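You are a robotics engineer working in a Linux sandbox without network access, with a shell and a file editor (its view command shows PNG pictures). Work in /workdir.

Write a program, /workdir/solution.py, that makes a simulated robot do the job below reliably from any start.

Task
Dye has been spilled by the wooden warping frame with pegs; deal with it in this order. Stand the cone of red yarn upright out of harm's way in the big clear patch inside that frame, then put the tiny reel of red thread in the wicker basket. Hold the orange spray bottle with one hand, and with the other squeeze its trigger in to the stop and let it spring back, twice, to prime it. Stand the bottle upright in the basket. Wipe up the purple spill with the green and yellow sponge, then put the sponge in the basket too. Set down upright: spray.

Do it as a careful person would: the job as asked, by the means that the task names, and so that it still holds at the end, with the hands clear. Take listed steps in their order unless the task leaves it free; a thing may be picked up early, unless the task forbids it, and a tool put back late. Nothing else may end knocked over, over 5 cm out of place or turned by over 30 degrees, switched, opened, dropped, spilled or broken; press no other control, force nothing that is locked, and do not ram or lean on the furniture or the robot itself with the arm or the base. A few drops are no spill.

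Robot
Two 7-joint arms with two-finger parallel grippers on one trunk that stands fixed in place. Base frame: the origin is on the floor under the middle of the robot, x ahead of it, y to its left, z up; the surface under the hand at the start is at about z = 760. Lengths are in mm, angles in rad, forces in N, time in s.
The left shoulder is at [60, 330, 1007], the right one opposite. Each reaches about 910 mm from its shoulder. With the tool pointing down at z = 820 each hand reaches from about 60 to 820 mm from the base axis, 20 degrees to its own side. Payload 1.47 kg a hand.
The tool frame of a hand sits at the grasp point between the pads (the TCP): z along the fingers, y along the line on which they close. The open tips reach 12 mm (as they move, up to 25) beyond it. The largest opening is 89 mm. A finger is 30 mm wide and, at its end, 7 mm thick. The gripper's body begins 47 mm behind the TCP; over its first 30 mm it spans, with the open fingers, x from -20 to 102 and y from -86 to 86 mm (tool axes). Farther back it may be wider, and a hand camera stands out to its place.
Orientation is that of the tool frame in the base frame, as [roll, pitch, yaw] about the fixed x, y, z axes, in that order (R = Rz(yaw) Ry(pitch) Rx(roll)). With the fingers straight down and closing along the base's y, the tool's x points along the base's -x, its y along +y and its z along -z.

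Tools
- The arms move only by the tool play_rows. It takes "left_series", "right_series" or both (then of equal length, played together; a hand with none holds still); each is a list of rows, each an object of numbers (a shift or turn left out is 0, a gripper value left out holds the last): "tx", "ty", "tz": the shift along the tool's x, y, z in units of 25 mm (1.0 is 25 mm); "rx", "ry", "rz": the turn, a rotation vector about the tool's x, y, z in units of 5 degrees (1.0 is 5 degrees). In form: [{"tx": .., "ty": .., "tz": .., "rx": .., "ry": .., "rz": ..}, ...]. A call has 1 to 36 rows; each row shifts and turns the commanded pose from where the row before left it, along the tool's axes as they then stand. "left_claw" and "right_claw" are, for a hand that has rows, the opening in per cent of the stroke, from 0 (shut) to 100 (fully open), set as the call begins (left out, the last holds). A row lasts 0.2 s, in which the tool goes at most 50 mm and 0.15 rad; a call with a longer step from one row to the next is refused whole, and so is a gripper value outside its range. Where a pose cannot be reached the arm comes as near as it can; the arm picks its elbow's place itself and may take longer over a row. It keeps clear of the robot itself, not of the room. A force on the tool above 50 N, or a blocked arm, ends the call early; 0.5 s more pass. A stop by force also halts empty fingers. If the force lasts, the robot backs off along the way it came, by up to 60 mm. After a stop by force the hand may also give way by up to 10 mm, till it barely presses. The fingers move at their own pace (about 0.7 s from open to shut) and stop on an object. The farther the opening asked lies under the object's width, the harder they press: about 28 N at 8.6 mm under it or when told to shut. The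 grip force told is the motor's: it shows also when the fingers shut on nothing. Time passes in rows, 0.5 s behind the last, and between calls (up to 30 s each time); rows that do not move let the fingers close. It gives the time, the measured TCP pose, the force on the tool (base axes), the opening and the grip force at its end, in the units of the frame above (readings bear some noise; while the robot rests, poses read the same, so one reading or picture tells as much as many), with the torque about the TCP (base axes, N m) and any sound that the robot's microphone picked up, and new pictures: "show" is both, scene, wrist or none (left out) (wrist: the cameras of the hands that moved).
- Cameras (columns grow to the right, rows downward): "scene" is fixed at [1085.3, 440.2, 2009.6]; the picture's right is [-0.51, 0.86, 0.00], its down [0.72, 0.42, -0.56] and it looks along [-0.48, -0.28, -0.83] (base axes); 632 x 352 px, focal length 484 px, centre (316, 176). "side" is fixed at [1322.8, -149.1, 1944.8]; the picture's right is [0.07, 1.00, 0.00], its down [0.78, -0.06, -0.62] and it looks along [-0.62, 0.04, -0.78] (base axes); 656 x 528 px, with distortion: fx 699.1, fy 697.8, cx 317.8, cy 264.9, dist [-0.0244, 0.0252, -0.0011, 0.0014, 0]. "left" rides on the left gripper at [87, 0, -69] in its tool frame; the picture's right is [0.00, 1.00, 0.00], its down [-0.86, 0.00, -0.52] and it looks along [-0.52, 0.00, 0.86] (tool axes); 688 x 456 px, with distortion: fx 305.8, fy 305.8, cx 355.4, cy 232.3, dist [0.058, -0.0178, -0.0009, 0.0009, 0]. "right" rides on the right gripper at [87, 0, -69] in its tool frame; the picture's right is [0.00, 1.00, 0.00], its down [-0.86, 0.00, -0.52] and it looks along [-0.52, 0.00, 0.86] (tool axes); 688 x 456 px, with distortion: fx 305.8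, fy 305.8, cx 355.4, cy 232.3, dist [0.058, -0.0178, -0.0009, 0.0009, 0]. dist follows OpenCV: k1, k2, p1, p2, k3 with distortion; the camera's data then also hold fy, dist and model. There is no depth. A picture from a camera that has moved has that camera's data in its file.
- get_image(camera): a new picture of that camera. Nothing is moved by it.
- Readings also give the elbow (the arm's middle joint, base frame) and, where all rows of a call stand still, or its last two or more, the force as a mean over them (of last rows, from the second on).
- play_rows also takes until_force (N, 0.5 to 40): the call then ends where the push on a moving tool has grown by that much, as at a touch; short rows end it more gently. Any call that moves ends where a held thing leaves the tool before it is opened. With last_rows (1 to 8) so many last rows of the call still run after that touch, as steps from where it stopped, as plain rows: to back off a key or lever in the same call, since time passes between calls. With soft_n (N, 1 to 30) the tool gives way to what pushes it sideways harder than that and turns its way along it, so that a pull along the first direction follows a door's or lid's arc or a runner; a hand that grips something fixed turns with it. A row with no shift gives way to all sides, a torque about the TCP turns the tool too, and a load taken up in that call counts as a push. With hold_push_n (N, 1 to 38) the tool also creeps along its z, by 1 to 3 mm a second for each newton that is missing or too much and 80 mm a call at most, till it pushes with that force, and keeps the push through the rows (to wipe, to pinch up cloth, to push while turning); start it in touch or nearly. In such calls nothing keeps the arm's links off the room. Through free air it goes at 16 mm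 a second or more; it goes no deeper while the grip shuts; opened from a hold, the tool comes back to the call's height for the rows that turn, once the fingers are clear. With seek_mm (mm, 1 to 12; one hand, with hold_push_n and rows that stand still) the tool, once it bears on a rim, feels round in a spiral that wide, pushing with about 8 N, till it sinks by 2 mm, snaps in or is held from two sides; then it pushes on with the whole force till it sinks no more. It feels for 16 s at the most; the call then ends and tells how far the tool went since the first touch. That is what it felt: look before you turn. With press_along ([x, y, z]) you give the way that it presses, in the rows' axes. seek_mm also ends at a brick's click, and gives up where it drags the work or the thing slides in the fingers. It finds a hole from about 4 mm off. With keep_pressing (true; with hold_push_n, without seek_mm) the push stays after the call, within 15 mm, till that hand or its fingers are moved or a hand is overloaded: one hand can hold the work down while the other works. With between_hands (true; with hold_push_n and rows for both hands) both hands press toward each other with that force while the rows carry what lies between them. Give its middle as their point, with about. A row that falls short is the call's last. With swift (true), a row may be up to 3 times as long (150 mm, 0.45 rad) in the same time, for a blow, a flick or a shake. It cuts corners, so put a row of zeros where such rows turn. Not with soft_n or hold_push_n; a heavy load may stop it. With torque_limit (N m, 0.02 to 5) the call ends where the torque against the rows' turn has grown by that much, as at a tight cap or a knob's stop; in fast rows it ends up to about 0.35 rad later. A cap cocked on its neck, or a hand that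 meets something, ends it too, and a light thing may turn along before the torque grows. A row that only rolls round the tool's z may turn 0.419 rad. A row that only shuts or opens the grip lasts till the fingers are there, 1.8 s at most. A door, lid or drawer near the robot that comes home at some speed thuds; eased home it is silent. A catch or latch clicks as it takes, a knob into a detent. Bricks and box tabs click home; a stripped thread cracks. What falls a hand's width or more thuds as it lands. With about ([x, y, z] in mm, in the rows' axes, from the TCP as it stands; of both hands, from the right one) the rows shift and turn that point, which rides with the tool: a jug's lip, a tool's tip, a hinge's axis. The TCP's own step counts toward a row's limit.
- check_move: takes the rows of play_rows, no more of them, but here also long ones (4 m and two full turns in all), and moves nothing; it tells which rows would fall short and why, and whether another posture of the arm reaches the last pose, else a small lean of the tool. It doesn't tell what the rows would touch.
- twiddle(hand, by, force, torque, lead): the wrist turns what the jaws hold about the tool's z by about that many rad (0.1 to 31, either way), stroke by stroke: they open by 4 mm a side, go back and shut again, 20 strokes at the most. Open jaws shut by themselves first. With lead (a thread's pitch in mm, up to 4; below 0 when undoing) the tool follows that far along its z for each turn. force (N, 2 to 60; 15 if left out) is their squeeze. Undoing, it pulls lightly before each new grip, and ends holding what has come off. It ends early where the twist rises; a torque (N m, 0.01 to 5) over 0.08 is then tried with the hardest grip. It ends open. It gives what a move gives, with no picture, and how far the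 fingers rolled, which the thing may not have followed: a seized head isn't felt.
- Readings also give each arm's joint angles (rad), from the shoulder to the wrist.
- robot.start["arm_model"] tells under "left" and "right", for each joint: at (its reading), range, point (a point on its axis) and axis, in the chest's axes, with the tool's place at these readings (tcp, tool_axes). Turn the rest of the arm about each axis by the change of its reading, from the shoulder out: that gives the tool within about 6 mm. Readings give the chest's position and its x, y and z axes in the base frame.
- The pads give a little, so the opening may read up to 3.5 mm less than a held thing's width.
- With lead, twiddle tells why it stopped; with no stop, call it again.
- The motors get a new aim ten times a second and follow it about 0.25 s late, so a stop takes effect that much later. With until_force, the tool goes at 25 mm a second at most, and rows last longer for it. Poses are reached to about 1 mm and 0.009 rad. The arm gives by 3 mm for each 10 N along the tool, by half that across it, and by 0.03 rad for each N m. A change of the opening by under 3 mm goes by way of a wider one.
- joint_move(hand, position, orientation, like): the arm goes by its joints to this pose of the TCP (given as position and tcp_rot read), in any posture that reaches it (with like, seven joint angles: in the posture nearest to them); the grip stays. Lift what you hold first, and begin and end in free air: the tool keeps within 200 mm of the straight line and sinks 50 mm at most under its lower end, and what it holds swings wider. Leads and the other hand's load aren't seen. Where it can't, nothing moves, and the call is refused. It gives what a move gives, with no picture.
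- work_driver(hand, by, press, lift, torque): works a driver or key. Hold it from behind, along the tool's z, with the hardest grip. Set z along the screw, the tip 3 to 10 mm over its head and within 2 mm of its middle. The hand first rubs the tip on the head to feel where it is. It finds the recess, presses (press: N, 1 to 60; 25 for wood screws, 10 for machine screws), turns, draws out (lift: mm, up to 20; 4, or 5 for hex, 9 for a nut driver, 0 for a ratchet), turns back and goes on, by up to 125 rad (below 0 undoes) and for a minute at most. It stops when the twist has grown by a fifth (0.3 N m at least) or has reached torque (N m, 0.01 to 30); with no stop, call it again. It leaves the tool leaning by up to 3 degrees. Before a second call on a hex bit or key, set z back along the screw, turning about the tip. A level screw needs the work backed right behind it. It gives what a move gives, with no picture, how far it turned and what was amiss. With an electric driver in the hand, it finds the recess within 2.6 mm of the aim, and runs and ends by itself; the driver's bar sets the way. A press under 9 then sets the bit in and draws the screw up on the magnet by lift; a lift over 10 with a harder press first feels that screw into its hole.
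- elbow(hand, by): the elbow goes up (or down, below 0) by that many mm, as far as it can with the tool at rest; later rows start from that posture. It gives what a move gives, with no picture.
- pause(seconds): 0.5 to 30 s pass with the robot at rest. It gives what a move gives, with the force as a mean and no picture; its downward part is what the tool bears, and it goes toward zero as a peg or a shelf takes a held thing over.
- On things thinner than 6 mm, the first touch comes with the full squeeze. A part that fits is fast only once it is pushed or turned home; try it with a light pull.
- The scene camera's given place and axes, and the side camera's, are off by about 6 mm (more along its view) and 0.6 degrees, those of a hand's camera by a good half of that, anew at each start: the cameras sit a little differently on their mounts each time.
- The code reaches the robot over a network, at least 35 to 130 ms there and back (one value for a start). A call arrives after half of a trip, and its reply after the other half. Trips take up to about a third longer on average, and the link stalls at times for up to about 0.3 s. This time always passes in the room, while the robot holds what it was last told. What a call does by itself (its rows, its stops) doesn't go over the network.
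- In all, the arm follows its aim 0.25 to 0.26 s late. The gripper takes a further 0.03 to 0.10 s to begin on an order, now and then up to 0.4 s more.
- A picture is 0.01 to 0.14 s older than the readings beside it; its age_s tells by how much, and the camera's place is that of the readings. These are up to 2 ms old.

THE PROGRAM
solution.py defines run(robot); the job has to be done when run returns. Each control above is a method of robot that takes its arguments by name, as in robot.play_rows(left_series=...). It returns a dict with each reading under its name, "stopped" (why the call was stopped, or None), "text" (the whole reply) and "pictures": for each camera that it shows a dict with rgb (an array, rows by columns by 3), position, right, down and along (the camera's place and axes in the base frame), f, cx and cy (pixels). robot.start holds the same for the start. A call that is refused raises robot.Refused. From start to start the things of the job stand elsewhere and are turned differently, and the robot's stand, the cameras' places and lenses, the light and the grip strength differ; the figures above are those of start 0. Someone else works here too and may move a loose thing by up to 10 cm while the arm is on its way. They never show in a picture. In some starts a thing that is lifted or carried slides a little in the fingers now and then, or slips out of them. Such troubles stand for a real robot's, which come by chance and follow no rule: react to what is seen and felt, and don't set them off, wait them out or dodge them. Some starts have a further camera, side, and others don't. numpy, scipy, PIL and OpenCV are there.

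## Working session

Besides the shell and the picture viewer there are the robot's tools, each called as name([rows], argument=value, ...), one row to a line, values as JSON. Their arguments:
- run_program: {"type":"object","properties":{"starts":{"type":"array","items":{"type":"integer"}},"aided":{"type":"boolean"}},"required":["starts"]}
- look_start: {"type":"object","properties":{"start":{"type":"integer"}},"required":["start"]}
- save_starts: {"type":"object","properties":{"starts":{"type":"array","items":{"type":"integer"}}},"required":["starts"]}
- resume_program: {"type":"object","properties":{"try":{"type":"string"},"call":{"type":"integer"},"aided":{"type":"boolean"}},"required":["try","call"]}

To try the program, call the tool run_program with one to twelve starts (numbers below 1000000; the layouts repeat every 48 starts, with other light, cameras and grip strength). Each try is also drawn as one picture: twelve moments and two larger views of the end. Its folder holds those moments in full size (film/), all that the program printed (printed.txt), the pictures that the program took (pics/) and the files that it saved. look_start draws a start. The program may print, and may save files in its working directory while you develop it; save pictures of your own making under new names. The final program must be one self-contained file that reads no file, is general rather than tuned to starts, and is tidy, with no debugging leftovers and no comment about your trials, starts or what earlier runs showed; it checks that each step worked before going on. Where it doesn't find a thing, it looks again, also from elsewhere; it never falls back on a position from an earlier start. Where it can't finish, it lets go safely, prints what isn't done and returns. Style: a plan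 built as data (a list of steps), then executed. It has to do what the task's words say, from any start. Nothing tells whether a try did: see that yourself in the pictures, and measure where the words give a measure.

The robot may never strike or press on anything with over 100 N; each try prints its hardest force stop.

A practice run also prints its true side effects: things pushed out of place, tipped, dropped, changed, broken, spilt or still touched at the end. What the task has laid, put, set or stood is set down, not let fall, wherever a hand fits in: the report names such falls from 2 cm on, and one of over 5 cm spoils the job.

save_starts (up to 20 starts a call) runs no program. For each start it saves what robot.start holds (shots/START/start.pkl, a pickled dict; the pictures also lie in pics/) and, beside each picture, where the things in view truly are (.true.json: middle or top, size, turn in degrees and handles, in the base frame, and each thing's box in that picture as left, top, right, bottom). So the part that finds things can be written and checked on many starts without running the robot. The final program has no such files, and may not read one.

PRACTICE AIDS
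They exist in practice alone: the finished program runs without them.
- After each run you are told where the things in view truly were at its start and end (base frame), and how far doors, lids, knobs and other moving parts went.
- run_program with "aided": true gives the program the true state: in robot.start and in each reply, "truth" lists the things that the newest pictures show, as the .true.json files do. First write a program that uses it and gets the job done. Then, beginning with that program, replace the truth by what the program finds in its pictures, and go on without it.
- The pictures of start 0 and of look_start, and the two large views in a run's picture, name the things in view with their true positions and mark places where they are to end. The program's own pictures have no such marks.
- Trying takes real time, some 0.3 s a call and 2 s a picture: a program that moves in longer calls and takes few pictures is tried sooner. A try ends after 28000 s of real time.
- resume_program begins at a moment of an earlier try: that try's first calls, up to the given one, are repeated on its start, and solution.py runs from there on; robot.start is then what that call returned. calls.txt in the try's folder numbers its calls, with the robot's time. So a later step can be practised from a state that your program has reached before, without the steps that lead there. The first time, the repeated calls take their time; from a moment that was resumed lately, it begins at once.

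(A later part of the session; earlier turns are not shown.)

```bash
cd /workdir; cat src/h_carry.py
```

```text
# --------------------------------------------------------------------------- taking and setting down

RELAY_COST = 130.0
LIFT = 15.0  # how high things are carried over bare table
DRAG = 45.0  # how far the reel is dragged from what it lies against
PINCH_OPENING = 68


def cheapest(options):
    return sorted(options, key=lambda option: option[0])


def crowding(points, bodies, way=Z, spare=0.0):
    """What it costs that points come near things, here and on their way out."""
    gap = clearance(points, bodies) + spare
    if 2.5 <= gap:
        gap = min(gap, clearance(np.vstack([points + back * way for back in range(25, 180, 25)]), bodies) + spare)
    return max(25 - gap, 0) ** 2 / 8 if 2.5 <= gap else np.inf


def goals_for(room, shape, entries):
    """Those of some (pose, cost) pairs at which a thing has room, and all that look alike, as arrays.

    The sponge is soft, so at a price it may be squeezed in.
    """
    def tightness(points):
        cost = crowding(points, bodies, spare=3) / 2
        return 80 + 2 * crowding(points, bodies, spare=13) if cost == np.inf and shape is SPONGE else cost

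    bodies = room.bodies(but=shape)
    costs = np.array([cost + tightness(placed(at, thing_points(shape)))
                      + 60 * sum(distance(at, other) < 6 for other in room.blocked) for at, cost in entries])
    poses = np.array([at for at, _ in entries])[costs < np.inf, None] @ shape.alike
    return poses.reshape(-1, 4, 4), np.repeat(costs[costs < np.inf], len(shape.alike))


def ranked(room, arm, hold, goals, opening, count=1, bound=np.inf):
    """The few goals that cost least to come to with a hold, as (cost, pose)."""
    poses, costs = goals
    costs = costs + arm.strain(poses @ hold.tool)
    bodies = room.bodies(but=hold.shape)
    found = []
    for index in np.argsort(costs)[:400]:
        if costs[index] >= bound:
            break
        at = poses[index]
        cost = costs[index] + crowding(arm.points(at @ hold.tool, opening), bodies, hold.way_out(at))
        if cost < bound and hold.clears_floor(at):
            found = cheapest([*found, (cost, at)])[:count]
            bound = found[-1][0] if len(found) == count else bound
    return found


def placing(goals, room, shape):
    """The need to set a thing down at one of some goals: a function that gives its cost for a hold."""
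    poses = goals(room, shape)

    def cost(arm, hold, bound=np.inf):
        return next((cost for cost, _ in ranked(room, arm, hold, poses, hold.grip.loose, bound=bound)), np.inf)
    return cost


def picks(room, shape):
    """The ways to come to a thing, as (cost, arm, hold, its pose), the cheapest first."""
    def doubt(arm, hold):
        return 20 * sum(other is arm and tried.shape is shape and angle(tried.tool, hold.tool) < 15
                        for other, tried in room.tried)

    here = room.at[shape] @ shape.alike, np.zeros(len(shape.alike))
    return cheapest((cost + hold.grip.cost + doubt(arm, hold), arm, hold, at)
                    for arm in room.arms for hold in holds_of(shape)
                    for cost, at in ranked(room, arm, hold, here, hold.grip.opening))


def ways_to_take(room, shape, need):
    """The cheapest few ways to take a thing for a need, as (cost, arm, hold, its pose)."""
    ways = []
    for cost, arm, hold, at in picks(room, shape):
        bound = min([way[0] + 10 for way in ways], default=np.inf)
        if cost < bound and not hold.grip.sideways and (later := need(arm, hold, bound - cost)) < np.inf:
            ways.append((cost + later, arm, hold, at))
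    return cheapest(ways)[:6]


def can_take(room, arm, hold, at, *then):
    """Ask the robot whether the arm reaches a thing, and some poses after it."""
    room.park(room.other(arm))
    return arm.reaches([*room.route(arm, arm.aim, hold.clear_of(at), None), at @ hold.tool, *then])


def come_to(room, arm, hold, at):
    """Come down on a thing, following it in the pictures; tell whether it was still there."""
    shape, tool, way = hold.shape, at @ hold.tool, hold.way_out(at)
    room.travel(arm, hold.clear_of(at))
    for back in (45, 0, 0):
        views = room.look(arm.side)
        now = min(room.at[shape] @ shape.alike @ hold.tool, key=lambda other: angle(other, tool))
        gone = back and shape not in room.seen and view_range(shape, at, views) < np.inf
        if gone or distance(now, tool) > (25 if back else 10) or angle(now, tool) > 15:
            return False
        tool = now
        if back:
            arm.move(shifted(tool, way * ((arm.aim - tool)[:3, 3] @ way)))
        if distance(arm.at, shifted(tool, way * back)) > 2.5:
            arm.feel(shifted(tool, way * back))
    return True


def take(room, arm, hold, at):
    """Close on a thing. If it is not between the fingers, the hand draws back empty."""
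    room.park(room.other(arm))
    arm.fingers(hold.grip.opening)
    room.tried.append((arm, hold))
    if come_to(room, arm, hold, at):
        arm.fingers(hold.grip.squeeze)
        if arm.grips(hold.grip):
            arm.hold, arm.snags, arm.shaken = hold, 0, False
            room.fallen.discard(hold.shape)
            room.tried.pop()
            return
        arm.fingers(hold.grip.opening)
    back_off(arm, hold.way_out(at))
    room.range[hold.shape] = np.inf
    room.look(arm.side)


def back_off(arm, way):
    arm.move(shifted(arm.aim, way * (max(HIGH - arm.aim[2, 3], 0) if way[2] > 0.7 else 60)), stride=15)


def above(room, arm, at):
    """The lowest pose of the tool over a goal in which the hand and its load are well clear."""
    hold, bodies = arm.hold, room.bodies()
    cloud = np.vstack([arm.points(at @ hold.tool, round(arm.width)), placed(at, thing_points(hold.shape))])
    rise = max([LIFT] + [rise + 15 for rise in range(0, 250, 15) if clearance(cloud + rise * Z, bodies) < 22])
    return shifted(at @ hold.tool, rise * Z)


def set_down(room, arm, goals):
    """Carry what an arm holds to the best of the goals, lower it till it touches, and leave it there."""
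    shape = arm.hold.shape

    def first_in_reach(options):
        for _, at in options:
            way = room.route(arm, arm.aim, above(room, arm, at), arm.hold)
            if arm.reaches([*way, at @ arm.hold.tool, arm.hold.clear_of(at)]):
                return at
        return None

    room.park(room.other(arm))
    for look in range(4):
        poses, costs = goals(room, shape)
        detour = np.linalg.norm((poses - arm.load_at())[:, :2] * (15, 15, 15, 0.3), axis=(1, 2))
        options = ranked(room, arm, arm.hold, (poses, costs + detour * (1 if look else 0.2)), arm.hold.grip.loose, 4)
        if (at := first_in_reach(options)) is None:
            arm.raise_elbow()
            at = first_in_reach(options)
        if at is None:
            arm.snags += 1
            raise Trouble(f"there is no way to set the {shape.name} down")
        over = above(room, arm, at)
        there = look and distance(arm.aim, over) < 30 and angle(arm.aim, over) < 20
        room.travel(arm, over)
        if there:
            break
        room.look(arm.side)
    lower(room, arm, at)


def lower(room, arm, at):
    """Lower what an arm holds toward a pose till it touches, or till the fingers could not open, and leave it."""
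    shape, over, tool = arm.hold.shape, arm.aim, at @ arm.hold.tool
    height = shape.heights(at).min() - room.floor_at(shape.centre(at))
    hand, bodies = arm.points(tool, arm.hold.grip.loose), room.bodies()
    depth = next((depth for depth in np.arange(0, height - 8, 2) if clearance(hand - depth * Z, bodies) < 0),
                 height + 20)
    if over[2, 3] < tool[2, 3] + 25 or not arm.move(shifted(tool, LIFT * Z), stride=5, until_force=4.0):
        arm.move(shifted(tool, -depth * Z), stride=2, until_force=3.0)
    if arm.at[2, 3] > tool[2, 3] + 18:
        room.blocked.append(at)
        arm.snags += 1
        arm.move(over, stride=10)
        raise Trouble(f"the {shape.name} met something on its way down")
    room.drop(shape, at)
    leave(room, arm)
    room.look(arm.side)


def let_down(room, arm):
    """Lower what an arm holds right where it is till it touches, and leave it."""
    shape = arm.hold.shape
    arm.move(shifted(arm.aim, Z * (TABLE - 20 - shape.heights(arm.load_at()).min())), stride=3, until_force=3.0)
    room.drop(shape, arm.load_at())
    leave(room, arm)


def leave(room, arm):
    """Open the fingers as far as there is room and draw back. A sponge that clings to them is gripped anew."""
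    shape, grip, down = arm.hold.shape, arm.hold.grip, arm.aim
    way, bodies = arm.hold.way_out(room.at[shape]), room.bodies()
    opening = max(opening for opening in (grip.loose, (grip.loose + grip.opening) // 2, grip.opening)
                  if opening == grip.loose or crowding(arm.points(down, opening), bodies, way) < 45)
    arm.let_go(opening)
    for _ in range(3 * (shape is SPONGE)):
        arm.move(shifted(down, 55 * Z), stride=8)
        views = room.unhidden(shape, room.at[shape], [room.view(arm.side)])
        if max((0, 12, 32, 44), key=lambda rise: settle(shape, shifted(room.at[shape], rise * Z), views)[1]) < 30:
            break
        arm.move(shifted(down, -8 * Z), stride=5, until_force=8.0)
        arm.fingers(grip.width + 6)
        arm.fingers(opening)
    back_off(arm, way)


def on_table(room, shape):
    """Goals on free table in front of the frame, where both hands can reach."""
    entries, bodies = [], room.bodies(but=shape)
    for x, y in product(range(-290, -100, 30), range(-210, 241, 30)):
        spot = placed(room.at[FRAME], np.array([x, y, 0]))
        if not (np.linalg.norm(room.dye - spot, axis=1) < 55).any():
            cost = np.hypot(x + 220, spot[1]) / 6 + FAR - clearance(spot + ring(30, 75), bodies)
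            entries += [(shape.resting(spot, heading, rest), cost + 20 * index)
                        for index, rest in enumerate(shape.rests[:2 if shape is SPONGE else 1])
                        for heading in ([0] if shape.spins(rest) else range(0, shape.period, 30))]
    if not shape.leans(room.at[shape]) and (shape not in TALL or upright(room, shape)):
        entries.append((room.at[shape], 400 if room.holder(shape) else np.inf))
    poses, costs = goals_for(room, shape, entries)
    plain = [hold for hold in holds_of(shape) if abs(hold.tool[2, 2]) > 0.9]
    reach = [np.min([arm.strain(poses @ hold.tool) for hold in plain], axis=0) for arm in room.arms]
    return poses, costs + np.minimum(sum(reach), 200)


def upright(room, shape):
    return slant(room.at[shape][:3, 2]) < 8


def raisings(room, arm, hold, at):
    """The ways to stand a lying thing up with its foot on the table, as (cost, its poses), the easiest first."""
    shape, bodies = hold.shape, room.bodies(but=hold.shape)
    hinge, shares = unit(np.cross(at[:3, 2], Z)), np.linspace(0, 1, 13)
    options = []
    for yaw, x, y in product(range(-120, 121, 30), (0, -50, 50, 100), (0, -60, 60)):
        poses = [pose(at[:3, 3] + share * np.array([x, y, 0]),
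                      turn(Z, share * yaw) @ turn(hinge, share * slant(at[:3, 2])) @ at[:3, :3]) for share in shares]
        poses = np.array([shifted(at, Z * (TABLE + 2 - shape.heights(at).min())) for at in poses])
        tool = poses[-1] @ hold.tool
        wrist = placed(tool, -WRIST_BEHIND * Z)
        reaching_over = max(tool[:3, 2] @ unit(arm.shoulder - tool[:3, 3]), 0)
        cost = (arm.effort(poses @ hold.tool).max() + slant(-tool[:3, 2]) + abs(yaw) / 10 + np.hypot(x, y) / 8
                + max(330 - np.hypot(*wrist[:2]), 0) / 4 + max(room.at[FRAME][0, 3] - 280 - poses[-1, 0, 3], 0)
                + 150 * reaching_over)
        options.append((cost, poses))
    for cost, poses in takewhile(lambda option: option[0] < np.inf, cheapest(options)):
        hand = [arm.points(at @ hold.tool, hold.grip.loose) for at in poses[1:]]
        gap = min(clearance(np.vstack(hand + [hand[-1] + 60 * hold.way_out(poses[-1])]), bodies),
                  *[clearance(placed(at, thing_points(shape)), bodies) + 100 * (1 - share) ** 4
                    for at, share in zip(poses, shares)])
        if gap > 8:
            yield cost + (FAR - gap) ** 2 / 8, poses


def stand_up(room, shape):
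    """Try the best way to stand up a thing that lies on the table; tell whether there was one."""
    if upright(room, shape) or shape.leans(room.at[shape]) or shape not in TALL:
        return False
    ways = [(cost + later, arm, hold, at, poses) for cost, arm, hold, at in picks(room, shape)[:20]
            for later, poses in islice(raisings(room, arm, hold, at), 3)]
    for _, arm, hold, at, poses in cheapest(ways):
        if can_take(room, arm, hold, at, *poses[1:] @ hold.tool):
            take(room, arm, hold, at)
            if arm.hold:
                room.tried.append((arm, hold))
                tip_up(room, arm)
            return True
    return False


def tip_up(room, arm):
    """Stand up the lying thing that an arm has gripped. Where the arm cannot, it lays it down again."""
    hold, lying = arm.hold, arm.load_at()
    options = cheapest(islice(raisings(room, arm, hold, lying), 20))
    poses = next((poses for _, poses in options if arm.reaches(poses[1:] @ hold.tool)), lying[None])
    tools = poses @ hold.tool
    try:
        for leg in np.array_split(tools, min(len(tools), 4)):
            arm.raise_elbow(if_under=200)
            arm.move(*leg, stride=10)
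    except Trouble:
        if not arm.hold:
            raise
        arm.move(*tools[np.argmin([angle(tool, arm.at) for tool in tools])::-1], stride=10)
        poses = [lying]
    lower(room, arm, poses[-1])


def take_for(room, shape, need):
    """Try the best way to take a thing for a need; tell whether there was one."""
    for _, arm, hold, at in ways_to_take(room, shape, need):
        if can_take(room, arm, hold, at):
            take(room, arm, hold, at)
            if arm.hold:
                arm.move(shifted(arm.aim, (LIFT + 2) * Z), stride=6)
            return True
    return False


def pinches(room, shape):
    """Ways to close on a small thing anyhow and drag it back, as (cost, arm, the tool's pose, the way back)."""
    at, bodies = room.at[shape], room.bodies(but=shape)
    options = []
    for arm, heading, tilt, short in product(room.arms, range(0, 360, 15), (20, 35, 50, 65), (0, 6, 12)):
        way = turn(Z, heading) @ -X
        tool = tool_pose(shape.centre(at) + short * way, heading, tilt) @ pose(-15 * Z)
        tool = shifted(tool, Z * max(TABLE + 4 - placed(tool, hand_points(26))[:, 2].min(), 0))
        if (cost := arm.strain(tool) + 2 * short) < np.inf:
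            hand = arm.points(tool, PINCH_OPENING)
            cost += crowding(np.vstack([hand, placed(at, thing_points(shape))]) + DRAG * way, bodies)
            gap = min(clearance(hand + share * DRAG * way, bodies) for share in (0, 0.5))
            if gap > 0 and cost < np.inf:
                options.append((cost + 3 * max(10 - gap, 0), arm, tool, way))
    return cheapest(options)


def drag_clear(room, shape):
    """Try to drag the reel away from what it has rolled against; tell whether there was a way."""
    for _, arm, tool, way in pinches(room, shape)[:6] if shape is REEL else ():
        middle, before = shape.centre(room.at[shape]), shifted(tool, DRAG * way)
        room.park(room.other(arm))
        if arm.reaches([*room.route(arm, arm.aim, before, None), tool]):
            arm.fingers(PINCH_OPENING)
            room.travel(arm, shifted(before, 30 * Z))
            room.look(arm.side)
            if np.linalg.norm(shift := (shape.centre(room.at[shape]) - middle) * (1, 1, 0)) < 15:
                arm.feel(shifted(before, shift))
                arm.move(shifted(tool, shift), stride=4, until_force=4.0)
                arm.fingers(0)
                arm.move(shifted(before, shift + 2 * Z), stride=3)
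                arm.fingers(PINCH_OPENING)
            back_off(arm, Z)
            room.look(arm.side)
            return True
    return False


def fetch(room, shape, need):
    """Get a thing into a hand in a way that meets a need, by way of the table if it must; give the arm."""
    for _ in range(4):
        if not room.holder(shape):
            room.find(shape)
            if not (stand_up(room, shape) or take_for(room, shape, need(room, shape))
                    or take_for(room, shape, placing(on_table, room, shape)) or drag_clear(room, shape)):
                raise Trouble(f"there is no way to take the {shape.name}")
        if arm := room.holder(shape):
            if arm.snags < 2 and need(room, shape)(arm, arm.hold) < np.inf:
                return arm
            set_down(room, arm, on_table)
    raise Trouble(f"the {shape.name} could not be taken")
```

```bash
cd /workdir; cat src/g_room.py src/j_plan.py; cat dev/build.sh; ls dev
```

```text
# ---------------------------------------------------------------------------------------- the room

LOOSE = (CONE, BOTTLE, BASKET, SPONGE, REEL)
TALL = (CONE, BOTTLE)
CLOSE = 380.0  # from this near, a hand's camera places things well enough to grip them
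LOOKOUTS = ((400, -150), (400, 150), (400, -450), (600, -250), (600, 200), (280, 0))


class Room:
    """Where the things are, and the ways of the hands between them."""

    def __init__(self, robot):
        self.robot = robot
        self.arms = [Arm(self, side) for side in SIDES]
        self.at = {}         # the pose in which each thing was seen last
        self.range = {}      # how far away the camera was that gave this pose
        self.seen = set()    # the things that the latest look showed
        self.fallen = set()  # the things that have fallen since they were held last, and may lean on others
        self.tried = []      # the arms and holds that had better not be tried again
        self.blocked = []    # the goals on the way to which something was met
        self.strokes = 0     # how often the trigger has been squeezed
        self.wipes = 0       # how often the sponge has been brought down on the spill
        self.patch = None    # the middle of the frame's clear patch
        self.dye = np.empty((0, 3))
        self.scene_error = np.zeros(2)
        self.gains = {camera: max(1.0, 210 / np.percentile(picture["rgb"].min(2), 99))  # brighten dim cameras
                      for camera, picture in robot.start["pictures"].items()}

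    def other(self, arm):
        return self.arms[arm is self.arms[0]]

    def nearest(self, point):
        return min(self.arms, key=lambda arm: np.linalg.norm(arm.shoulder - point))

    def holder(self, shape):
        return next((arm for arm in self.arms if arm.hold and arm.hold.shape is shape), None)

    def bodies(self, but=None):
        return [(shape.obstacles, at) for shape, at in self.at.items()
                if shape is not but and not self.holder(shape)]

    def in_basket(self, point, margin=0):
        return BASKET in self.at and np.abs(placed(inverse(self.at[BASKET]), point)[:2]).max() < 75 - margin

    def floor_at(self, point):
        return TABLE + BASKET_FLOOR * self.in_basket(point)

    def drop(self, shape, at, as_if_from=CLOSE):
        """Note that a thing now rests on the floor under this pose."""
        self.at[shape] = shifted(at, Z * (self.floor_at(shape.centre(at)) - shape.heights(at).min()))
        self.range[shape] = as_if_from

    def lose(self, shape, at):
        """Note that a thing has fallen from this pose."""
        self.drop(shape, at, np.inf)
        self.fallen.add(shape)
        self.seen = set()

    # Looking

    def view(self, camera, picture=None):
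        """A picture with the robot's hands and arms left out."""
        picture = picture or self.robot.get_image(camera=camera)["pictures"][camera]
        view = View(picture, near=camera != "scene", gain=self.gains[camera])
        view.centre += 0 if view.near else self.scene_error
        return view.without([arm.hand() for arm in self.arms]
                            + [arm.forearm() for arm in self.arms if arm.side != camera], 9 if view.near else 4)

    def align_scene(self):
        """Find by how many pixels the scene camera is off, from the things that the hands' cameras have placed."""
        view = self.view("scene")
        centre = view.centre

        def score(shift):
            view.centre = centre + shift
            return sum(view.score(shape, at) for shape, at in self.at.items() if self.range.get(shape, 0) < 700)
        self.scene_error = self.scene_error + climb(score, 2, 4, 0.5)[0]

    def look(self, *cameras, pictures=None):
        """Take pictures and bring the poses up to date. Give the views, with the loose things left out."""
        views = [self.view(camera, (pictures or {}).get(camera)) for camera in cameras]
        for arm in self.arms:
            if arm.hold and arm.side in cameras:
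                self.check_hold(arm, views[cameras.index(arm.side)])
            if arm.hold:
                views = [view.without([(arm.hold.shape.parts, arm.load_at())], 12) for view in views]
        self.seen = set()
        for shape in LOOSE:
            if not self.holder(shape):
                self.locate(shape, views)
        return [view.without([(shape.parts, self.at[shape]) for shape in self.seen], 3).lightened() for view in views]

    @staticmethod
    def check_hold(arm, view):
        """Follow a thing that has clearly moved in the fingers, by the simplest change that fits."""
        shape, fits = arm.hold.shape, arm.load_fits(arm.load_at(), [view])
        now, score = max(zip(fits, (1, 1, 0.95)), key=lambda entry: entry[0][1] * entry[1])[0]
        gain = score - view.score(shape, arm.load_at())
        if gain > max(0.2 * score, 2500) and quality(shape, now, [view]) > 0.6:
            arm.note_load(now)

    def unhidden(self, shape, at, views):
        """The views without the pieces of other things that may hide a thing at this pose."""
        corners = placed(at, shape.corners)
        return [view.without([([part for part in parts
                                if part.may_hide(placed(inverse(there), corners), placed(inverse(there), view.origin))],
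                               there) for parts, there in self.bodies(but=shape)], 2) for view in views]

    def locate(self, shape, views):
        """Follow a thing from where it was; if it is not there, search the views for it."""
        fits, known = [], self.at.get(shape)
        good, fair = (0.5, 0.35) if shape is REEL else (0.75, 0.55)
        if known is not None:
            clear = self.unhidden(shape, known, views)
            if len(views) == 1 and view_range(shape, known, clear) == np.inf:
                return
            at, score = (loosen if shape.leans(known) else settle)(shape, known, clear, step=4)
            if shape is BOTTLE and (twin := settle(shape, turned_round(known), clear))[1] > 1.06 * abs(score) + 200:
                known, (at, score), self.range[shape] = twin[0], twin, np.inf
            moved = np.linalg.norm(shape.centre(at) - shape.centre(known))
            away = view_range(shape, known, clear)
            telling = (score - sum(view.score(shape, known) for view in clear) >= score * moved / shape.radius / 2
                       and (moved < 15 or quality(shape, at, clear) > quality(shape, known, clear)))
            at, moved = (at, moved) if telling else (known, 0)
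            needed = fair if away > 2 * max(self.range[shape], CLOSE) else good
            if moved < np.clip(away / 30, 10, 45) and quality(shape, at, clear) > needed and not shape.leans(at):
                if telling and away < max(self.range[shape], CLOSE):
                    self.at[shape], self.range[shape] = at, away
                self.seen.add(shape)
                return
            fits.append(at)
        others = [(other.parts, self.at[other]) for other in self.seen - {shape, BASKET}]
        rest = [view.without(others, 2) for view in views]
        found = search(shape, rest, (lambda point: TABLE) if shape is BASKET else self.floor_at)[0]
        fits += [] if found is None else [settle(shape, found, self.unhidden(shape, found, rest), step=2)[0]]
        at = max(fits, key=lambda at: self.merit(shape, at, rest), default=None)
        if at is None:
            return
        if shape in self.fallen:
            near = [view for view in self.unhidden(shape, at, rest) if view.near]
            if near and shape.leans(leaning := search_leaning(shape, at, near)[0]):
                at = max(at, leaning, key=lambda at: self.merit(shape, at, rest))
        clear = self.unhidden(shape, at, rest)
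        if self.merit(shape, at, rest) > 0 and quality(shape, at, clear) > fair:
            self.at[shape], self.range[shape] = at, view_range(shape, at, clear)
            self.seen.add(shape)

    def merit(self, shape, at, views):
        """A pose's score; one that leans counts for less, and only if there is something to lean on."""
        score = sum(view.score(shape, at) for view in self.unhidden(shape, at, views))
        if not shape.leans(at):
            return score
        propped = clearance(placed(at, thing_points(shape)), self.bodies(but=shape)) < 12
        return 0.87 * score * (propped and shape.heights(at).min() > TABLE - 12)

    def survey(self):
        """Draw the empty hands back and look with every camera."""
        for arm in self.arms:
            self.park(arm)
        return self.look("scene", *SIDES)

    def look_at(self, point, arm=None, height=400):
        """Look down on a point of the table with a hand's camera."""
        arm = arm or self.nearest(point)
        self.park(self.other(arm))
        outward = np.degrees(np.arctan2(*(point - arm.shoulder)[1::-1]))
        tools = []
        for tilt in (15, 30, 0, 45, -15, 60):
            tool = tool_pose((0, 0, 0), outward, tilt)
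            ray = tool[:3, :3] @ turn(Y, -20) @ Z
            tools.append(shifted(tool, point + ray * height / ray[2] - tool[:3, :3] @ CAMERA))
        for tool in sorted(tools, key=lambda tool: max(arm.effort(tool), 6)):
            if arm.effort(tool) < np.inf and arm.reaches(self.route(arm, arm.aim, tool, arm.hold)):
                self.travel(arm, tool)
                break
        return self.look(arm.side)

    def find(self, shape):
        """Make sure that a thing's pose is fresh, looking from more and more places."""
        if shape not in self.seen and not self.holder(shape):
            self.survey()
        last = [shape.centre(self.at[shape])[:2]] if shape in self.at else []
        for x, y in [*last, *LOOKOUTS]:
            if shape in self.seen or self.holder(shape):
                return
            self.look_at(np.array([x, y, TABLE]))
        if shape not in self.seen:
            self.at.pop(shape, None)
            raise Trouble(f"the {shape.name} is not to be seen")

    # Moving

    def route(self, arm, start, end, hold):
        """Waypoints up, across and down, just high enough to pass everything. A load stays low while it can."""
        bodies = self.bodies(but=hold and hold.shape) + [(hand_parts(89), self.other(arm).at)]
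        load = placed(inverse(hold.tool), thing_points(hold.shape)) if hold else np.empty((0, 3))

        def free(tool, gap=22):
            cloud = np.vstack([arm.points(tool, round(arm.width)), placed(tool, load)])
            return cloud[:, 2].min() > TABLE + 8 and clearance(cloud, bodies) > gap

        if hold:
            level = shifted(end, Z * (start - end)[2, 3])
            start = [start, *takewhile(free, arm.path(start, [level], 30, 15))][-1]
        near = distance(start, end) < 60 and angle(start, end) < 20
        lowest = max(start[2, 3], end[2, 3]) if near else start[2, 3] if hold else HIGH
        for gap, height in product((22, 10, 0), np.arange(lowest, max(lowest + 1, HIGH + 200), 15)):
            first, last = (shifted(at, Z * max(height - at[2, 3], 0)) for at in (start, end))
            if hold:
                first = shifted(first, Z * (last - first)[2, 3])
            if all(free(tool, gap) for tool in arm.path(first, [last], 30, 15)):
                return [start, first, last, end]
        raise Trouble(f"the {arm.side} hand has no free way")

    def travel(self, arm, end):
        """Go to a pose by a free way. A tall load goes slowly, lest it drag its foot and be levered over."""
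        care = {"until_force": 4.0} if arm.hold and arm.hold.shape in TALL else {}
        if arm.move(*self.route(arm, arm.aim, end, arm.hold), **care):
            arm.shaken = True
            raise Trouble(f"the {arm.hold.shape.name} touched something on its way")
        arm.raise_elbow(if_under=60)

    def park(self, arm):
        """Take an empty hand out to its side, from where its camera overlooks the table."""
        rest = tool_pose((350, arm.sign * 510, 1100), arm.sign * 90, 0)
        if not arm.hold and distance(arm.aim, rest) > 20:
            self.travel(arm, rest)
            arm.raise_elbow()


# --------------------------------------------------------------------------------------- the plan

ATTEMPTS = 12

CONE_IN_PATCH = (CONE, in_patch, stands_in_patch)
REEL_IN_BASKET = (REEL, in_basket, lies_in_basket)
BOTTLE_IN_BASKET = (BOTTLE, in_basket, stands_in_basket)
SPONGE_IN_BASKET = (SPONGE, in_basket, lies_in_basket)

PLAN = [
    ("find the things, the frame and the spill", get_bearings),
    ("stand the cone of red yarn in the frame's clear patch", put, *CONE_IN_PATCH),
    ("put the reel of red thread in the basket", put, *REEL_IN_BASKET),
    ("prime the spray bottle", prime, BOTTLE),
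    ("stand the spray bottle in the basket", put, *BOTTLE_IN_BASKET),
    ("wipe up the spill", wipe, SPONGE),
    ("put the sponge in the basket", put, *SPONGE_IN_BASKET),
    ("see that all is still in place", confirm, CONE_IN_PATCH, REEL_IN_BASKET, BOTTLE_IN_BASKET, SPONGE_IN_BASKET),
]


def steady(room, arm):
    """Set a shaken load down, to grip it anew, if it is upright and just over the table; else lift it clear."""
    at, arm.shaken = arm.load_at(), False
    if arm.hold.shape.heights(at).min() < TABLE + 30 and slant(at[:3, 2]) < 8:
        let_down(room, arm)
    else:
        arm.move(shifted(arm.aim, LIFT * Z), stride=5)


def recover(room):
    """Free the hands and look at everything anew."""
    for arm in sorted(room.arms, key=lambda arm: bool(arm.hold)):
        with suppress(Trouble):
            if arm.hold and arm.shaken:
                steady(room, arm)
            elif not arm.hold and arm.at[2, 3] < HIGH:
                arm.fingers(max(arm.width, 55))
                back_off(arm, Z)
    if BASKET in room.at and not any(arm.hold for arm in room.arms):
        room.look_at(room.at[BASKET][:3, 3], height=350)
    room.survey()


def carry_out(room, text, action, *details):
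    """Do a step, starting over from a fresh look whatever goes wrong; tell whether it worked."""
    for attempt in range(ATTEMPTS):
        try:
            if attempt:
                recover(room)
            action(room, *details)
            return True
        except Exception as trouble:
            print(f"{text}: {trouble}")
    return False


def withdraw(room):
    """Set down whatever is still held, on free table or else right where it is, and take the hands away."""
    for arm in room.arms:
        with suppress(Trouble, room.robot.Refused):
            if arm.hold:
                set_down(room, arm, on_table)
        with suppress(Trouble, room.robot.Refused):
            if arm.hold:
                let_down(room, arm)
            room.park(arm)


def run(robot):
    room = Room(robot)
    done = len(list(takewhile(lambda step: carry_out(room, *step), PLAN)))
    withdraw(room)
    print("Not done: " + "; ".join(text for text, *_ in PLAN[done:]) if PLAN[done:] else "The job is done.")
#!/bin/bash
cd /workdir/src; cat [a-y]_*.py > /workdir/dev/sol.py
if [ "$1" = debug ]; then cat /workdir/dev/sol.py /workdir/dev/debug.py > /workdir/solution.py; fi
if [ "$1" = final ]; then cp /workdir/dev/sol.py /workdir/solution.py; fi
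if [ "$1" = drops ]; then cat /workdir/dev/sol.py /workdir/dev/debug.py /workdir/dev/drops.py > /workdir/solution.py; fi
a0.txt
a1.txt
build.sh
colours.py
common.py
crop.png
crop.py
d1.py
d2.py
debug.py
drops.py
e1.py
e2.py
e3.py
e4.py
e5.py
e6.py
e7.py
e8.py
e9.py
e_tidy.py
ed.py
f0.txt
f1.txt
final_026.py
final_031.py
final_041.py
fuzz.py
fz
lg.sh
lib0.py
list.py
log.sh
m0.txt
m0_old.txt
m1.txt
m1_old.txt
m_scene.png
m_side.png
mem.txt
mkdrop.py
mock.py
mont.py
msum.sh
ov.py
pic.py
q1.py
q10.py
q11.py
q12.py
q13.py
q14.py
q15.py
q16.py
q17.py
q18.py
q19.py
q2.py
q3.py
q30.py
q4.py
q40.py
q41.py
q42.py
q43.py
q43a.txt
q43b.txt
q44.py
q45.py
q46.py
q47.py
q47_1000.pkl
q47_1050.pkl
q5.py
q50.py
q51.py
q52.py
q53.py
q53_0.pkl
q53_1.pkl
q54.py
q55.py
q56.py
q57.py
q58.py
q6.py
q7.py
q8.py
q9.py
qa.npy
qb.npy
r.png
r2.png
rect.py
reg.py
reg2.py
replay.py
rg_a0.txt
rg_a1.txt
rg_b0.txt
rg_b1.txt
s1.png
s2.png
sheet.py
sol.py
sol_039.py
src_013
src_021
src_026
src_029
src_031
src_039
src_041
t1.py
t2.py
t3.py
t4.py
t5.py
t6.py
t7.py
t8.py
t9.py
```

```bash
cd /workdir; cat src/i_steps.py src/e_find.py
```

```text
# ------------------------------------------------------------------------------------- the places

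# The basket just takes all three things. Along the diagonal from the bottle's corner:
BOTTLE_OUT, SPONGE_OUT, REEL_ASIDE = 51.0, -23.0, 56.0
# The sponge may come to lie on the basket's sloping walls or on the reel, at these heights and tilts:
SPONGE_SEATS = ((7, 0), (14, 0), (25, 0), (40, 0), (47, 0), (7, 8), (7, -8), (14, 8), (14, -8), (14, 20), (14, -20))


def in_patch(room, shape):
    """Goals in the clear patch of the frame."""
    return goals_for(room, shape, [(shifted(pose(room.patch), -X * nearer), nearer * 2) for nearer in (0, 10, 20)])


def diagonals(room):
    """Frames on the basket's floor with x toward each corner, and what the sponge would cost with the bottle there."""
    arm = room.nearest(room.at[BASKET][:3, 3])
    reel = [(REEL.obstacles, room.at[REEL])] if REEL in room.at and not room.holder(REEL) else []
    for corner in range(45, 360, 90):
        frame = room.at[BASKET] @ pose(BASKET_FLOOR * Z, turn(Z, corner))
        tool = frame @ tool_pose((SPONGE_OUT - 7, 0, 50), 180, 0)
        cost = 2 * arm.strain(tool) + crowding(arm.points(tool, 74), [(FRAME.obstacles, room.at[FRAME])])
        sponge = placed(frame @ pose((SPONGE_OUT, 0, 12)), thing_points(SPONGE))
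        yield frame, min(cost, 300.0) + 200 * (clearance(np.vstack([arm.points(tool, 74), sponge]), reel) < 0)


def in_basket(room, shape):
    """Goals in the basket that leave room for what is still to come."""
    entries = []
    for frame, later in diagonals(room):
        if shape is REEL:
            shorts = (0, 6, 12) if upright(room, REEL) else (0, 6, 12, 24)
            entries += [(frame @ REEL.resting(np.array([along, side * (REEL_ASIDE - short)]), heading, rest, 0),
                         later + 3 * short + along / 2 + 30 * (rest is not REEL.rests[0]))
                        for side, short, along, rest in product((1, -1), shorts, (0, 10), REEL.rests)
                        for heading in ([0] if REEL.spins(rest) else (0, 45, 90, 135))]
        elif shape is BOTTLE:
            entries += [(frame @ pose((BOTTLE_OUT - short, aside, 0), turn(Z, heading)), later + 6 * short)
                        for short, aside, heading in product((0, 3, 8, 16), (0, -5, 5), (90, -90))]
        else:
            spots = np.array(list(product((0, -3, 3, -7, 7), (0, -5, 5)))) + (SPONGE_OUT, 0)
            entries += [(frame @ SPONGE.resting(spot, heading, turn(Y, tilt) @ rest, lift),
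                         (lift - 7) * (1 if lift < 20 else 4) + abs(tilt) * 1.5 + 2.5 * (spot[0] - spots[:, 0].min()))
                        for spot, heading, (lift, tilt), rest
                        in product(spots, (0, -12, 12), SPONGE_SEATS, SPONGE.rests[:2])]
    return goals_for(room, shape, entries)


def stands_in_patch(room, shape):
    return upright(room, shape) and np.linalg.norm((room.at[shape][:3, 3] - room.patch)[:2]) < 45


def lies_in_basket(room, shape):
    return room.in_basket(shape.centre(room.at[shape]), margin=8)


def stands_in_basket(room, shape):
    return upright(room, shape) and lies_in_basket(room, shape)


# -------------------------------------------------------------------------------------- the steps

STROKES = 2
TRIGGER_FREE = 78.0  # an opening that lets the trigger all the way out
WIPE_PUSH = 6.0


def get_bearings(room):
    """Find the things, the frame with its clear patch, and the spill."""
    views = room.look("scene", *SIDES, pictures=room.robot.start["pictures"]) + room.survey()
    room.at[FRAME] = search_frame(views)
    for lookout in ((120, 60, 0), (120, -100, 0), (220, 0, 0)):
        views += room.look_at(placed(room.at[FRAME], np.array(lookout)))
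        room.at[FRAME] = search_frame(views)
        room.patch, free = clear_patch(room.at[FRAME], views)
        room.dye = spill_in(room, [view for view in views if view.near])
        if quality(FRAME, room.at[FRAME], views) > 0.35 and free > 60:
            room.align_scene()
            return
    raise Trouble("the frame and its clear patch are not to be seen")


def spill_in(room, views):
    x, y = room.at[FRAME][:2, 3]
    return dye_in(views, (x - 330, x - 30), (y - 330, y + 330))


def put(room, shape, goals, is_there):
    room.find(BASKET)
    if not room.holder(shape):
        room.find(shape)
    if room.holder(shape) or not is_there(room, shape):
        set_down(room, fetch(room, shape, partial(placing, goals)), goals)
        room.find(shape)
        if not is_there(room, shape):
            raise Trouble(f"the {shape.name} is not where it was put")


def confirm(room, *placings):
    """Look everything over, and put back what is out of place. The reel may lie hidden in the basket."""
    room.survey()
    seen = room.seen
    room.find(BASKET)
    room.look_at(room.at[BASKET][:3, 3], height=350)
    seen = seen | room.seen
    for shape, goals, is_there in placings:
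        if not (is_there(room, shape) if shape in seen else shape is REEL and not room.holder(REEL)):
            put(room, shape, goals, is_there)


def at_trigger(at, arm, ahead=10.5):
    """The level pose, camera beneath, in which an arm's fingers lie round the bottle's neck and trigger."""
    side = np.sign(at[:3, 1] @ (arm.shoulder - at[:3, 3]))
    return at @ tool_pose((ahead, 0, 157), 90 * side, -90)


def priming_places(room, arm, hold):
    """Poses just over the table in which one arm holds the bottle for the other, as (cost, pose)."""
    other, bodies = room.other(arm), room.bodies(but=BOTTLE)
    places = []
    for x, y, lift, heading in product((360, 400, 440), (0, 50, 100), (LIFT, 60), (0, 180)):
        at = pose((x, other.sign * y, TABLE + lift), turn(Z, heading))
        tool = at_trigger(at, other)
        gap = min(clearance(other.points(tool @ pose(-back * Z), 89), bodies) for back in (0, 90, 170))
        cost = (arm.strain(at @ hold.tool) + other.effort(tool) + crowding(placed(at, thing_points(BOTTLE)), bodies)
                + 5 * (30 - gap) + np.hypot(x - 400, y - 80) / 10 + lift / 3)
        if gap > 12 and cost < np.inf:
            places.append((cost, at))
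    return cheapest(places)


def priming(room, shape):
    """The need to hold the bottle for the other hand, and to stand it in the basket afterwards."""
    into_basket = placing(in_basket, room, shape)

    def cost(arm, hold, bound=np.inf):
        if slant(-hold.tool[:3, 2]) > 35 or arm is not room.nearest(room.at[BASKET][:3, 3]):
            return np.inf
        return next((cost + into_basket(arm, hold, bound) for cost, _ in priming_places(room, arm, hold)), np.inf)
    return cost


def prime(room, shape):
    if room.strokes == STROKES:
        return
    room.find(BASKET)
    holder = fetch(room, shape, priming)
    arm = room.other(holder)
    room.park(arm)
    room.travel(holder, priming_places(room, holder, holder.hold)[0][1] @ holder.hold.tool)
    arm.fingers(89)
    ready = at_trigger(holder.load_at(), arm, 14) @ pose(-90 * Z)
    aside = ready @ pose(-80 * Z)
    arm.move(shifted(aside, Z * (arm.aim[2, 3] - aside[2, 3])), aside, ready)
    seen = sight(room, holder, arm)
    slide = placed(seen, holder.hold.tool[:3, 3]) - holder.at[:3, 3]
    camera_error = slide - np.clip(slide, -4, 4)  # a longer slide would have been felt
    holder.note_load(at := shifted(seen, -camera_error))
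    try:
        arm.move(at_trigger(at, arm, 14) @ pose(-60 * Z), stride=15)
        arm.feel(at_trigger(at, arm, 14))
        arm.move(at_trigger(at, arm), stride=3)
        while room.strokes < STROKES:
            stroke(room, holder, arm)
    except Trouble:
        holder.snags = 2
        raise
    finally:
        arm.fingers(89)
        arm.move(ready, stride=12)
        if holder.hold:
            holder.note_load(shifted(sight(room, holder, arm), -camera_error))
        arm.move(aside, shifted(aside, 170 * Z))
        room.park(arm)


def sight(room, holder, arm):
    """Where the bottle seems to sit in the holder's fingers, seen from the side, which also tells its facing."""
    views, poses = [room.view(arm.side)], (holder.load_at(), turned_round(holder.load_at()))
    fits = [holder.load_fits(at, views)[-1] for at in poses]
    turned = fits[1][1] > fits[0][1] + 400
    expected, seen = poses[turned], fits[turned][0]
    slide = distance(seen @ inverse(expected) @ holder.at, holder.at)
    if quality(BOTTLE, seen, views) < 0.3 or slide > 30:
        return poses[0]
    holder.note_load(expected)
    return seen


def stroke(room, holder, arm):
    """Squeeze the trigger till it clicks at its stop, and let it spring back."""
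    holder.check_grip()
    arm.fingers(0)
    clicked = arm.clicked
    room.strokes += clicked
    holder.check_grip()
    arm.fingers(TRIGGER_FREE)
    room.robot.pause(seconds=1.0)
    if not clicked:
        raise Trouble("the trigger did not go to its stop")


def lanes(dye, heading, rest):
    """The sponge's poses at the ends of overlapping lanes that run across its length over the dye."""
    axes = turn(Z, heading)
    low, high = (dye @ axes).min(0), (dye @ axes).max(0)
    spread = max(high[0] - low[0] - 45, 10)
    middles = (low[0] + high[0]) / 2 + np.linspace(-spread, spread, int(spread / 32) + 2) / 2
    return np.array([SPONGE.resting(axes @ (x, y, 0), heading, rest) for index, x in enumerate(middles)
                     for y in (low[1] - 18, high[1] + 18)[::(-1) ** index]])


def best_lanes(room, arm, hold):
    """The cheapest lanes over the dye for a hold, as (cost, the tool's poses)."""
    rest, bodies = SPONGE.rests[int(hold.tool[2, 2] > 0)], room.bodies(but=SPONGE)
    options = []
    for heading in range(0, 360, 30):
        ends = lanes(room.dye, heading, rest)
        cost = arm.strain(ends @ hold.tool).max() + len(ends)
        if cost < np.inf:
            cost += crowding(np.vstack([np.vstack([arm.points(at @ hold.tool, 41), placed(at, SPONGE.corners)])
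                                        for at in ends[[0, 1, -2, -1]]]), bodies)
        options.append((cost, ends @ hold.tool))
    return min(options, key=lambda option: option[0])


def wiping(room, shape):
    """The need to wipe with the sponge, and if it can be to put it in the basket with the same hold."""
    into_basket = placing(in_basket, room, shape)

    def cost(arm, hold, bound=np.inf):
        first = best_lanes(room, arm, hold)[0]
        return first + min(into_basket(arm, hold, RELAY_COST), RELAY_COST) if first < bound else np.inf
    return cost


def look_for_dye(room, middle, arm=None):
    views = room.look_at(middle, arm, height=290 if arm else 400)
    room.dye = spill_in(room, views + room.look(room.other(arm or room.nearest(middle)).side))


def wipe(room, shape):
    if not room.wipes and not room.holder(shape):
        look_for_dye(room, room.dye.mean(0) if len(room.dye) else placed(room.at[FRAME], -170 * X))
    if not len(room.dye):
        raise Trouble("the spill is not to be seen")
    room.find(BASKET)
    middle = room.dye.mean(0)
    for _ in range(4):
        arm = fetch(room, shape, wiping)
        room.park(room.other(arm))
        first, *ends = best_lanes(room, arm, arm.hold)[1]
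        room.travel(arm, shifted(first, 30 * Z))
        room.wipes += 1
        if not arm.move(shifted(first, -20 * Z), stride=3, until_force=3.0):
            raise Trouble("the sponge did not touch the table")
        ends = [shifted(end, Z * (arm.aim[2, 3] - end[2, 3])) for end in [*ends, *ends[-2::-1], first]]
        for end in ends:
            arm.move(shifted(end, Z * (arm.aim[2, 3] - end[2, 3])), stride=10, hold_push_n=WIPE_PUSH,
                     press_along=[float(value) for value in -arm.aim[2, :3]])
        arm.move(shifted(arm.aim, 40 * Z), stride=10)
        look_for_dye(room, middle, arm)
        if len(room.dye) * CELL ** 2 < 20:
            return
    raise Trouble("dye is left on the table")


# ---------------------------------------------------------------------------------- finding things

BENCH = ((120, 900), (-720, 470))
HAND_ROOM = 66.0  # what stands in the frame is taller than its rails, so it is given a wider berth


def on_bench(point):
    return all(low < value < high for value, (low, high) in zip(point, BENCH))


def level_grid(xs, ys, height):
    """A grid of points, one to a CELL."""
    x, y = np.meshgrid(np.arange(*xs, CELL), np.arange(*ys, CELL), indexing="ij")
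    return np.dstack([x, y, np.full_like(x, height)])


def settle(shape, at, views, **steps):
    """Fit a thing that slides and turns on its floor."""
    return fit(shape, at, views, turns=() if shape.spins(at) else (Z,), **steps)


def loosen(shape, at, views, **steps):
    """Fit a thing that may lie anyhow."""
    return fit(shape, at, views, shifts=np.eye(3), turns=at[:3, :2 if len(shape.alike) > 2 else 3].T, **steps)


def most_likely(shape, guesses, views, count):
    """The rough fits from the best few guesses."""
    guesses = sorted(guesses, key=lambda at: -sum(view.score(shape, at) for view in views))
    return [settle(shape, at, views, step=16, finest=4) for at in guesses[:count]]


def best(fits):
    return max(fits, key=lambda entry: entry[1], default=(None, 0.0))


def turned_round(at):
    """The bottle facing the other way, which only its head tells apart."""
    turned = at @ pose(axes=turn(Z, 180))
    return shifted(turned, Z * (BOTTLE.heights(at).min() - BOTTLE.heights(turned).min()))


def search(shape, views, floor_at):
    """The resting pose that fits best wherever a patch of the thing's colour lies, with its score."""
    spots = []
    for view in views:
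        for pixel, rest in product(view.blobs(shape.key, shape.radius / 3), shape.rests[:2]):
            spot = view.on_level(pixel, min(shape.centre(shape.resting(Z, 0, rest))[2], TABLE + 85))[0]
            if on_bench(spot) and all(np.linalg.norm(spot - other) > shape.radius / 4 for other in spots):
                spots.append(spot)
    fits = []
    for rest in shape.rests:
        headings = [0] if shape.spins(rest) else range(0, shape.period, 30)
        guesses = [shape.resting(spot, heading, rest, floor_at(spot)) for spot in spots for heading in headings]
        fits += most_likely(shape, guesses, views, 4)
    fits = [at for at, _ in sorted(fits, key=lambda entry: -entry[1])[:3]]
    if shape is BOTTLE:
        fits += map(turned_round, fits[:1])
    return best(settle(shape, at, views, step=4) for at in fits)


def search_leaning(shape, near, views):
    """The pose that fits best for a thing that leans on something, about where a resting pose is."""
    guesses = []
    for heading, tilt, spin, rise in product(range(0, 360, 45), (25, 55, 80), range(0, shape.period, 60), (0, 40)):
        if spin == 0 or len(shape.alike) <= 2:
            at = shape.resting(shape.centre(near), heading, turn(Y, tilt) @ turn(Z, spin), TABLE + rise)
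            ray = min(views, key=lambda view: np.linalg.norm(view.origin - at[:3, 3])).origin - shape.centre(near)
            guesses.append(shifted(at, ray * (1, 1, 0) * (shape.centre(at) - shape.centre(near))[2] / ray[2]))
    guesses = sorted(guesses, key=lambda at: -sum(view.score(shape, at) for view in views))
    rough = best(loosen(shape, at, views, step=16, finest=4) for at in [near, *guesses[:6]])[0]
    return loosen(shape, rough, views, step=4)


def search_frame(views):
    guesses = [pose((x, y, TABLE)) for x in range(450, 800, 30) for y in range(-250, 200, 40)]
    return settle(FRAME, best(most_likely(FRAME, guesses, views, 3))[0], views, step=4, finest=1)[0]


def clear_patch(frame, views):
    """The middle of the widest stretch of bare table inside the frame, and the room round it."""
    grid = placed(frame, level_grid(*FRAME_INSIDE, 0))
    bare = np.zeros(grid.shape[:2], bool)
    for view in views:  # the table glares here and there, but nothing stands where any view sees past to it
        grey = view.without([(FRAME.parts, frame)], 4).open * (view.saturation < 0.3)
        shades = np.concatenate([view.sample(view.value, level)[view.sample(grey, level) > 0.9]
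                                 for level in (grid, grid + 100 * Z)])
        if len(shades) > 500:
            table = grey * (view.value < np.percentile(shades, 90) / 2)  # far darker than the white yarn
            bare |= np.any([view.sample(table, grid + height * Z) > 0.5 for height in (0, 50, 100)], axis=0)
    free = np.uint8(cv2.GaussianBlur(np.float32(bare), (0, 0), 20 / CELL) > 0.4)
    to_things = cv2.distanceTransform(free, cv2.DIST_L2, 5)
    to_rails = cv2.distanceTransform(np.pad(np.ones_like(free), 1), cv2.DIST_L2, 5)[1:-1, 1:-1]
    room = np.minimum(to_rails * CELL, to_things * CELL - HAND_ROOM)
    stretches = cv2.connectedComponents((room > 0.9 * room.max()).astype(np.uint8))[1]
    return grid[stretches == stretches.flat[room.argmax()]].mean(0), float(room.max())


def dye_in(views, xs, ys):
    """The points of the table within these spans that are stained."""
    grid = level_grid(xs, ys, TABLE)
    stained = np.max([view.sample(view.match("purple") * view.open, grid) for view in views], axis=0) > 0.5
    speck = cv2.getStructuringElement(cv2.MORPH_CROSS, (3, 3))
    return grid[cv2.morphologyEx(np.uint8(stained), cv2.MORPH_OPEN, speck) > 0]
```

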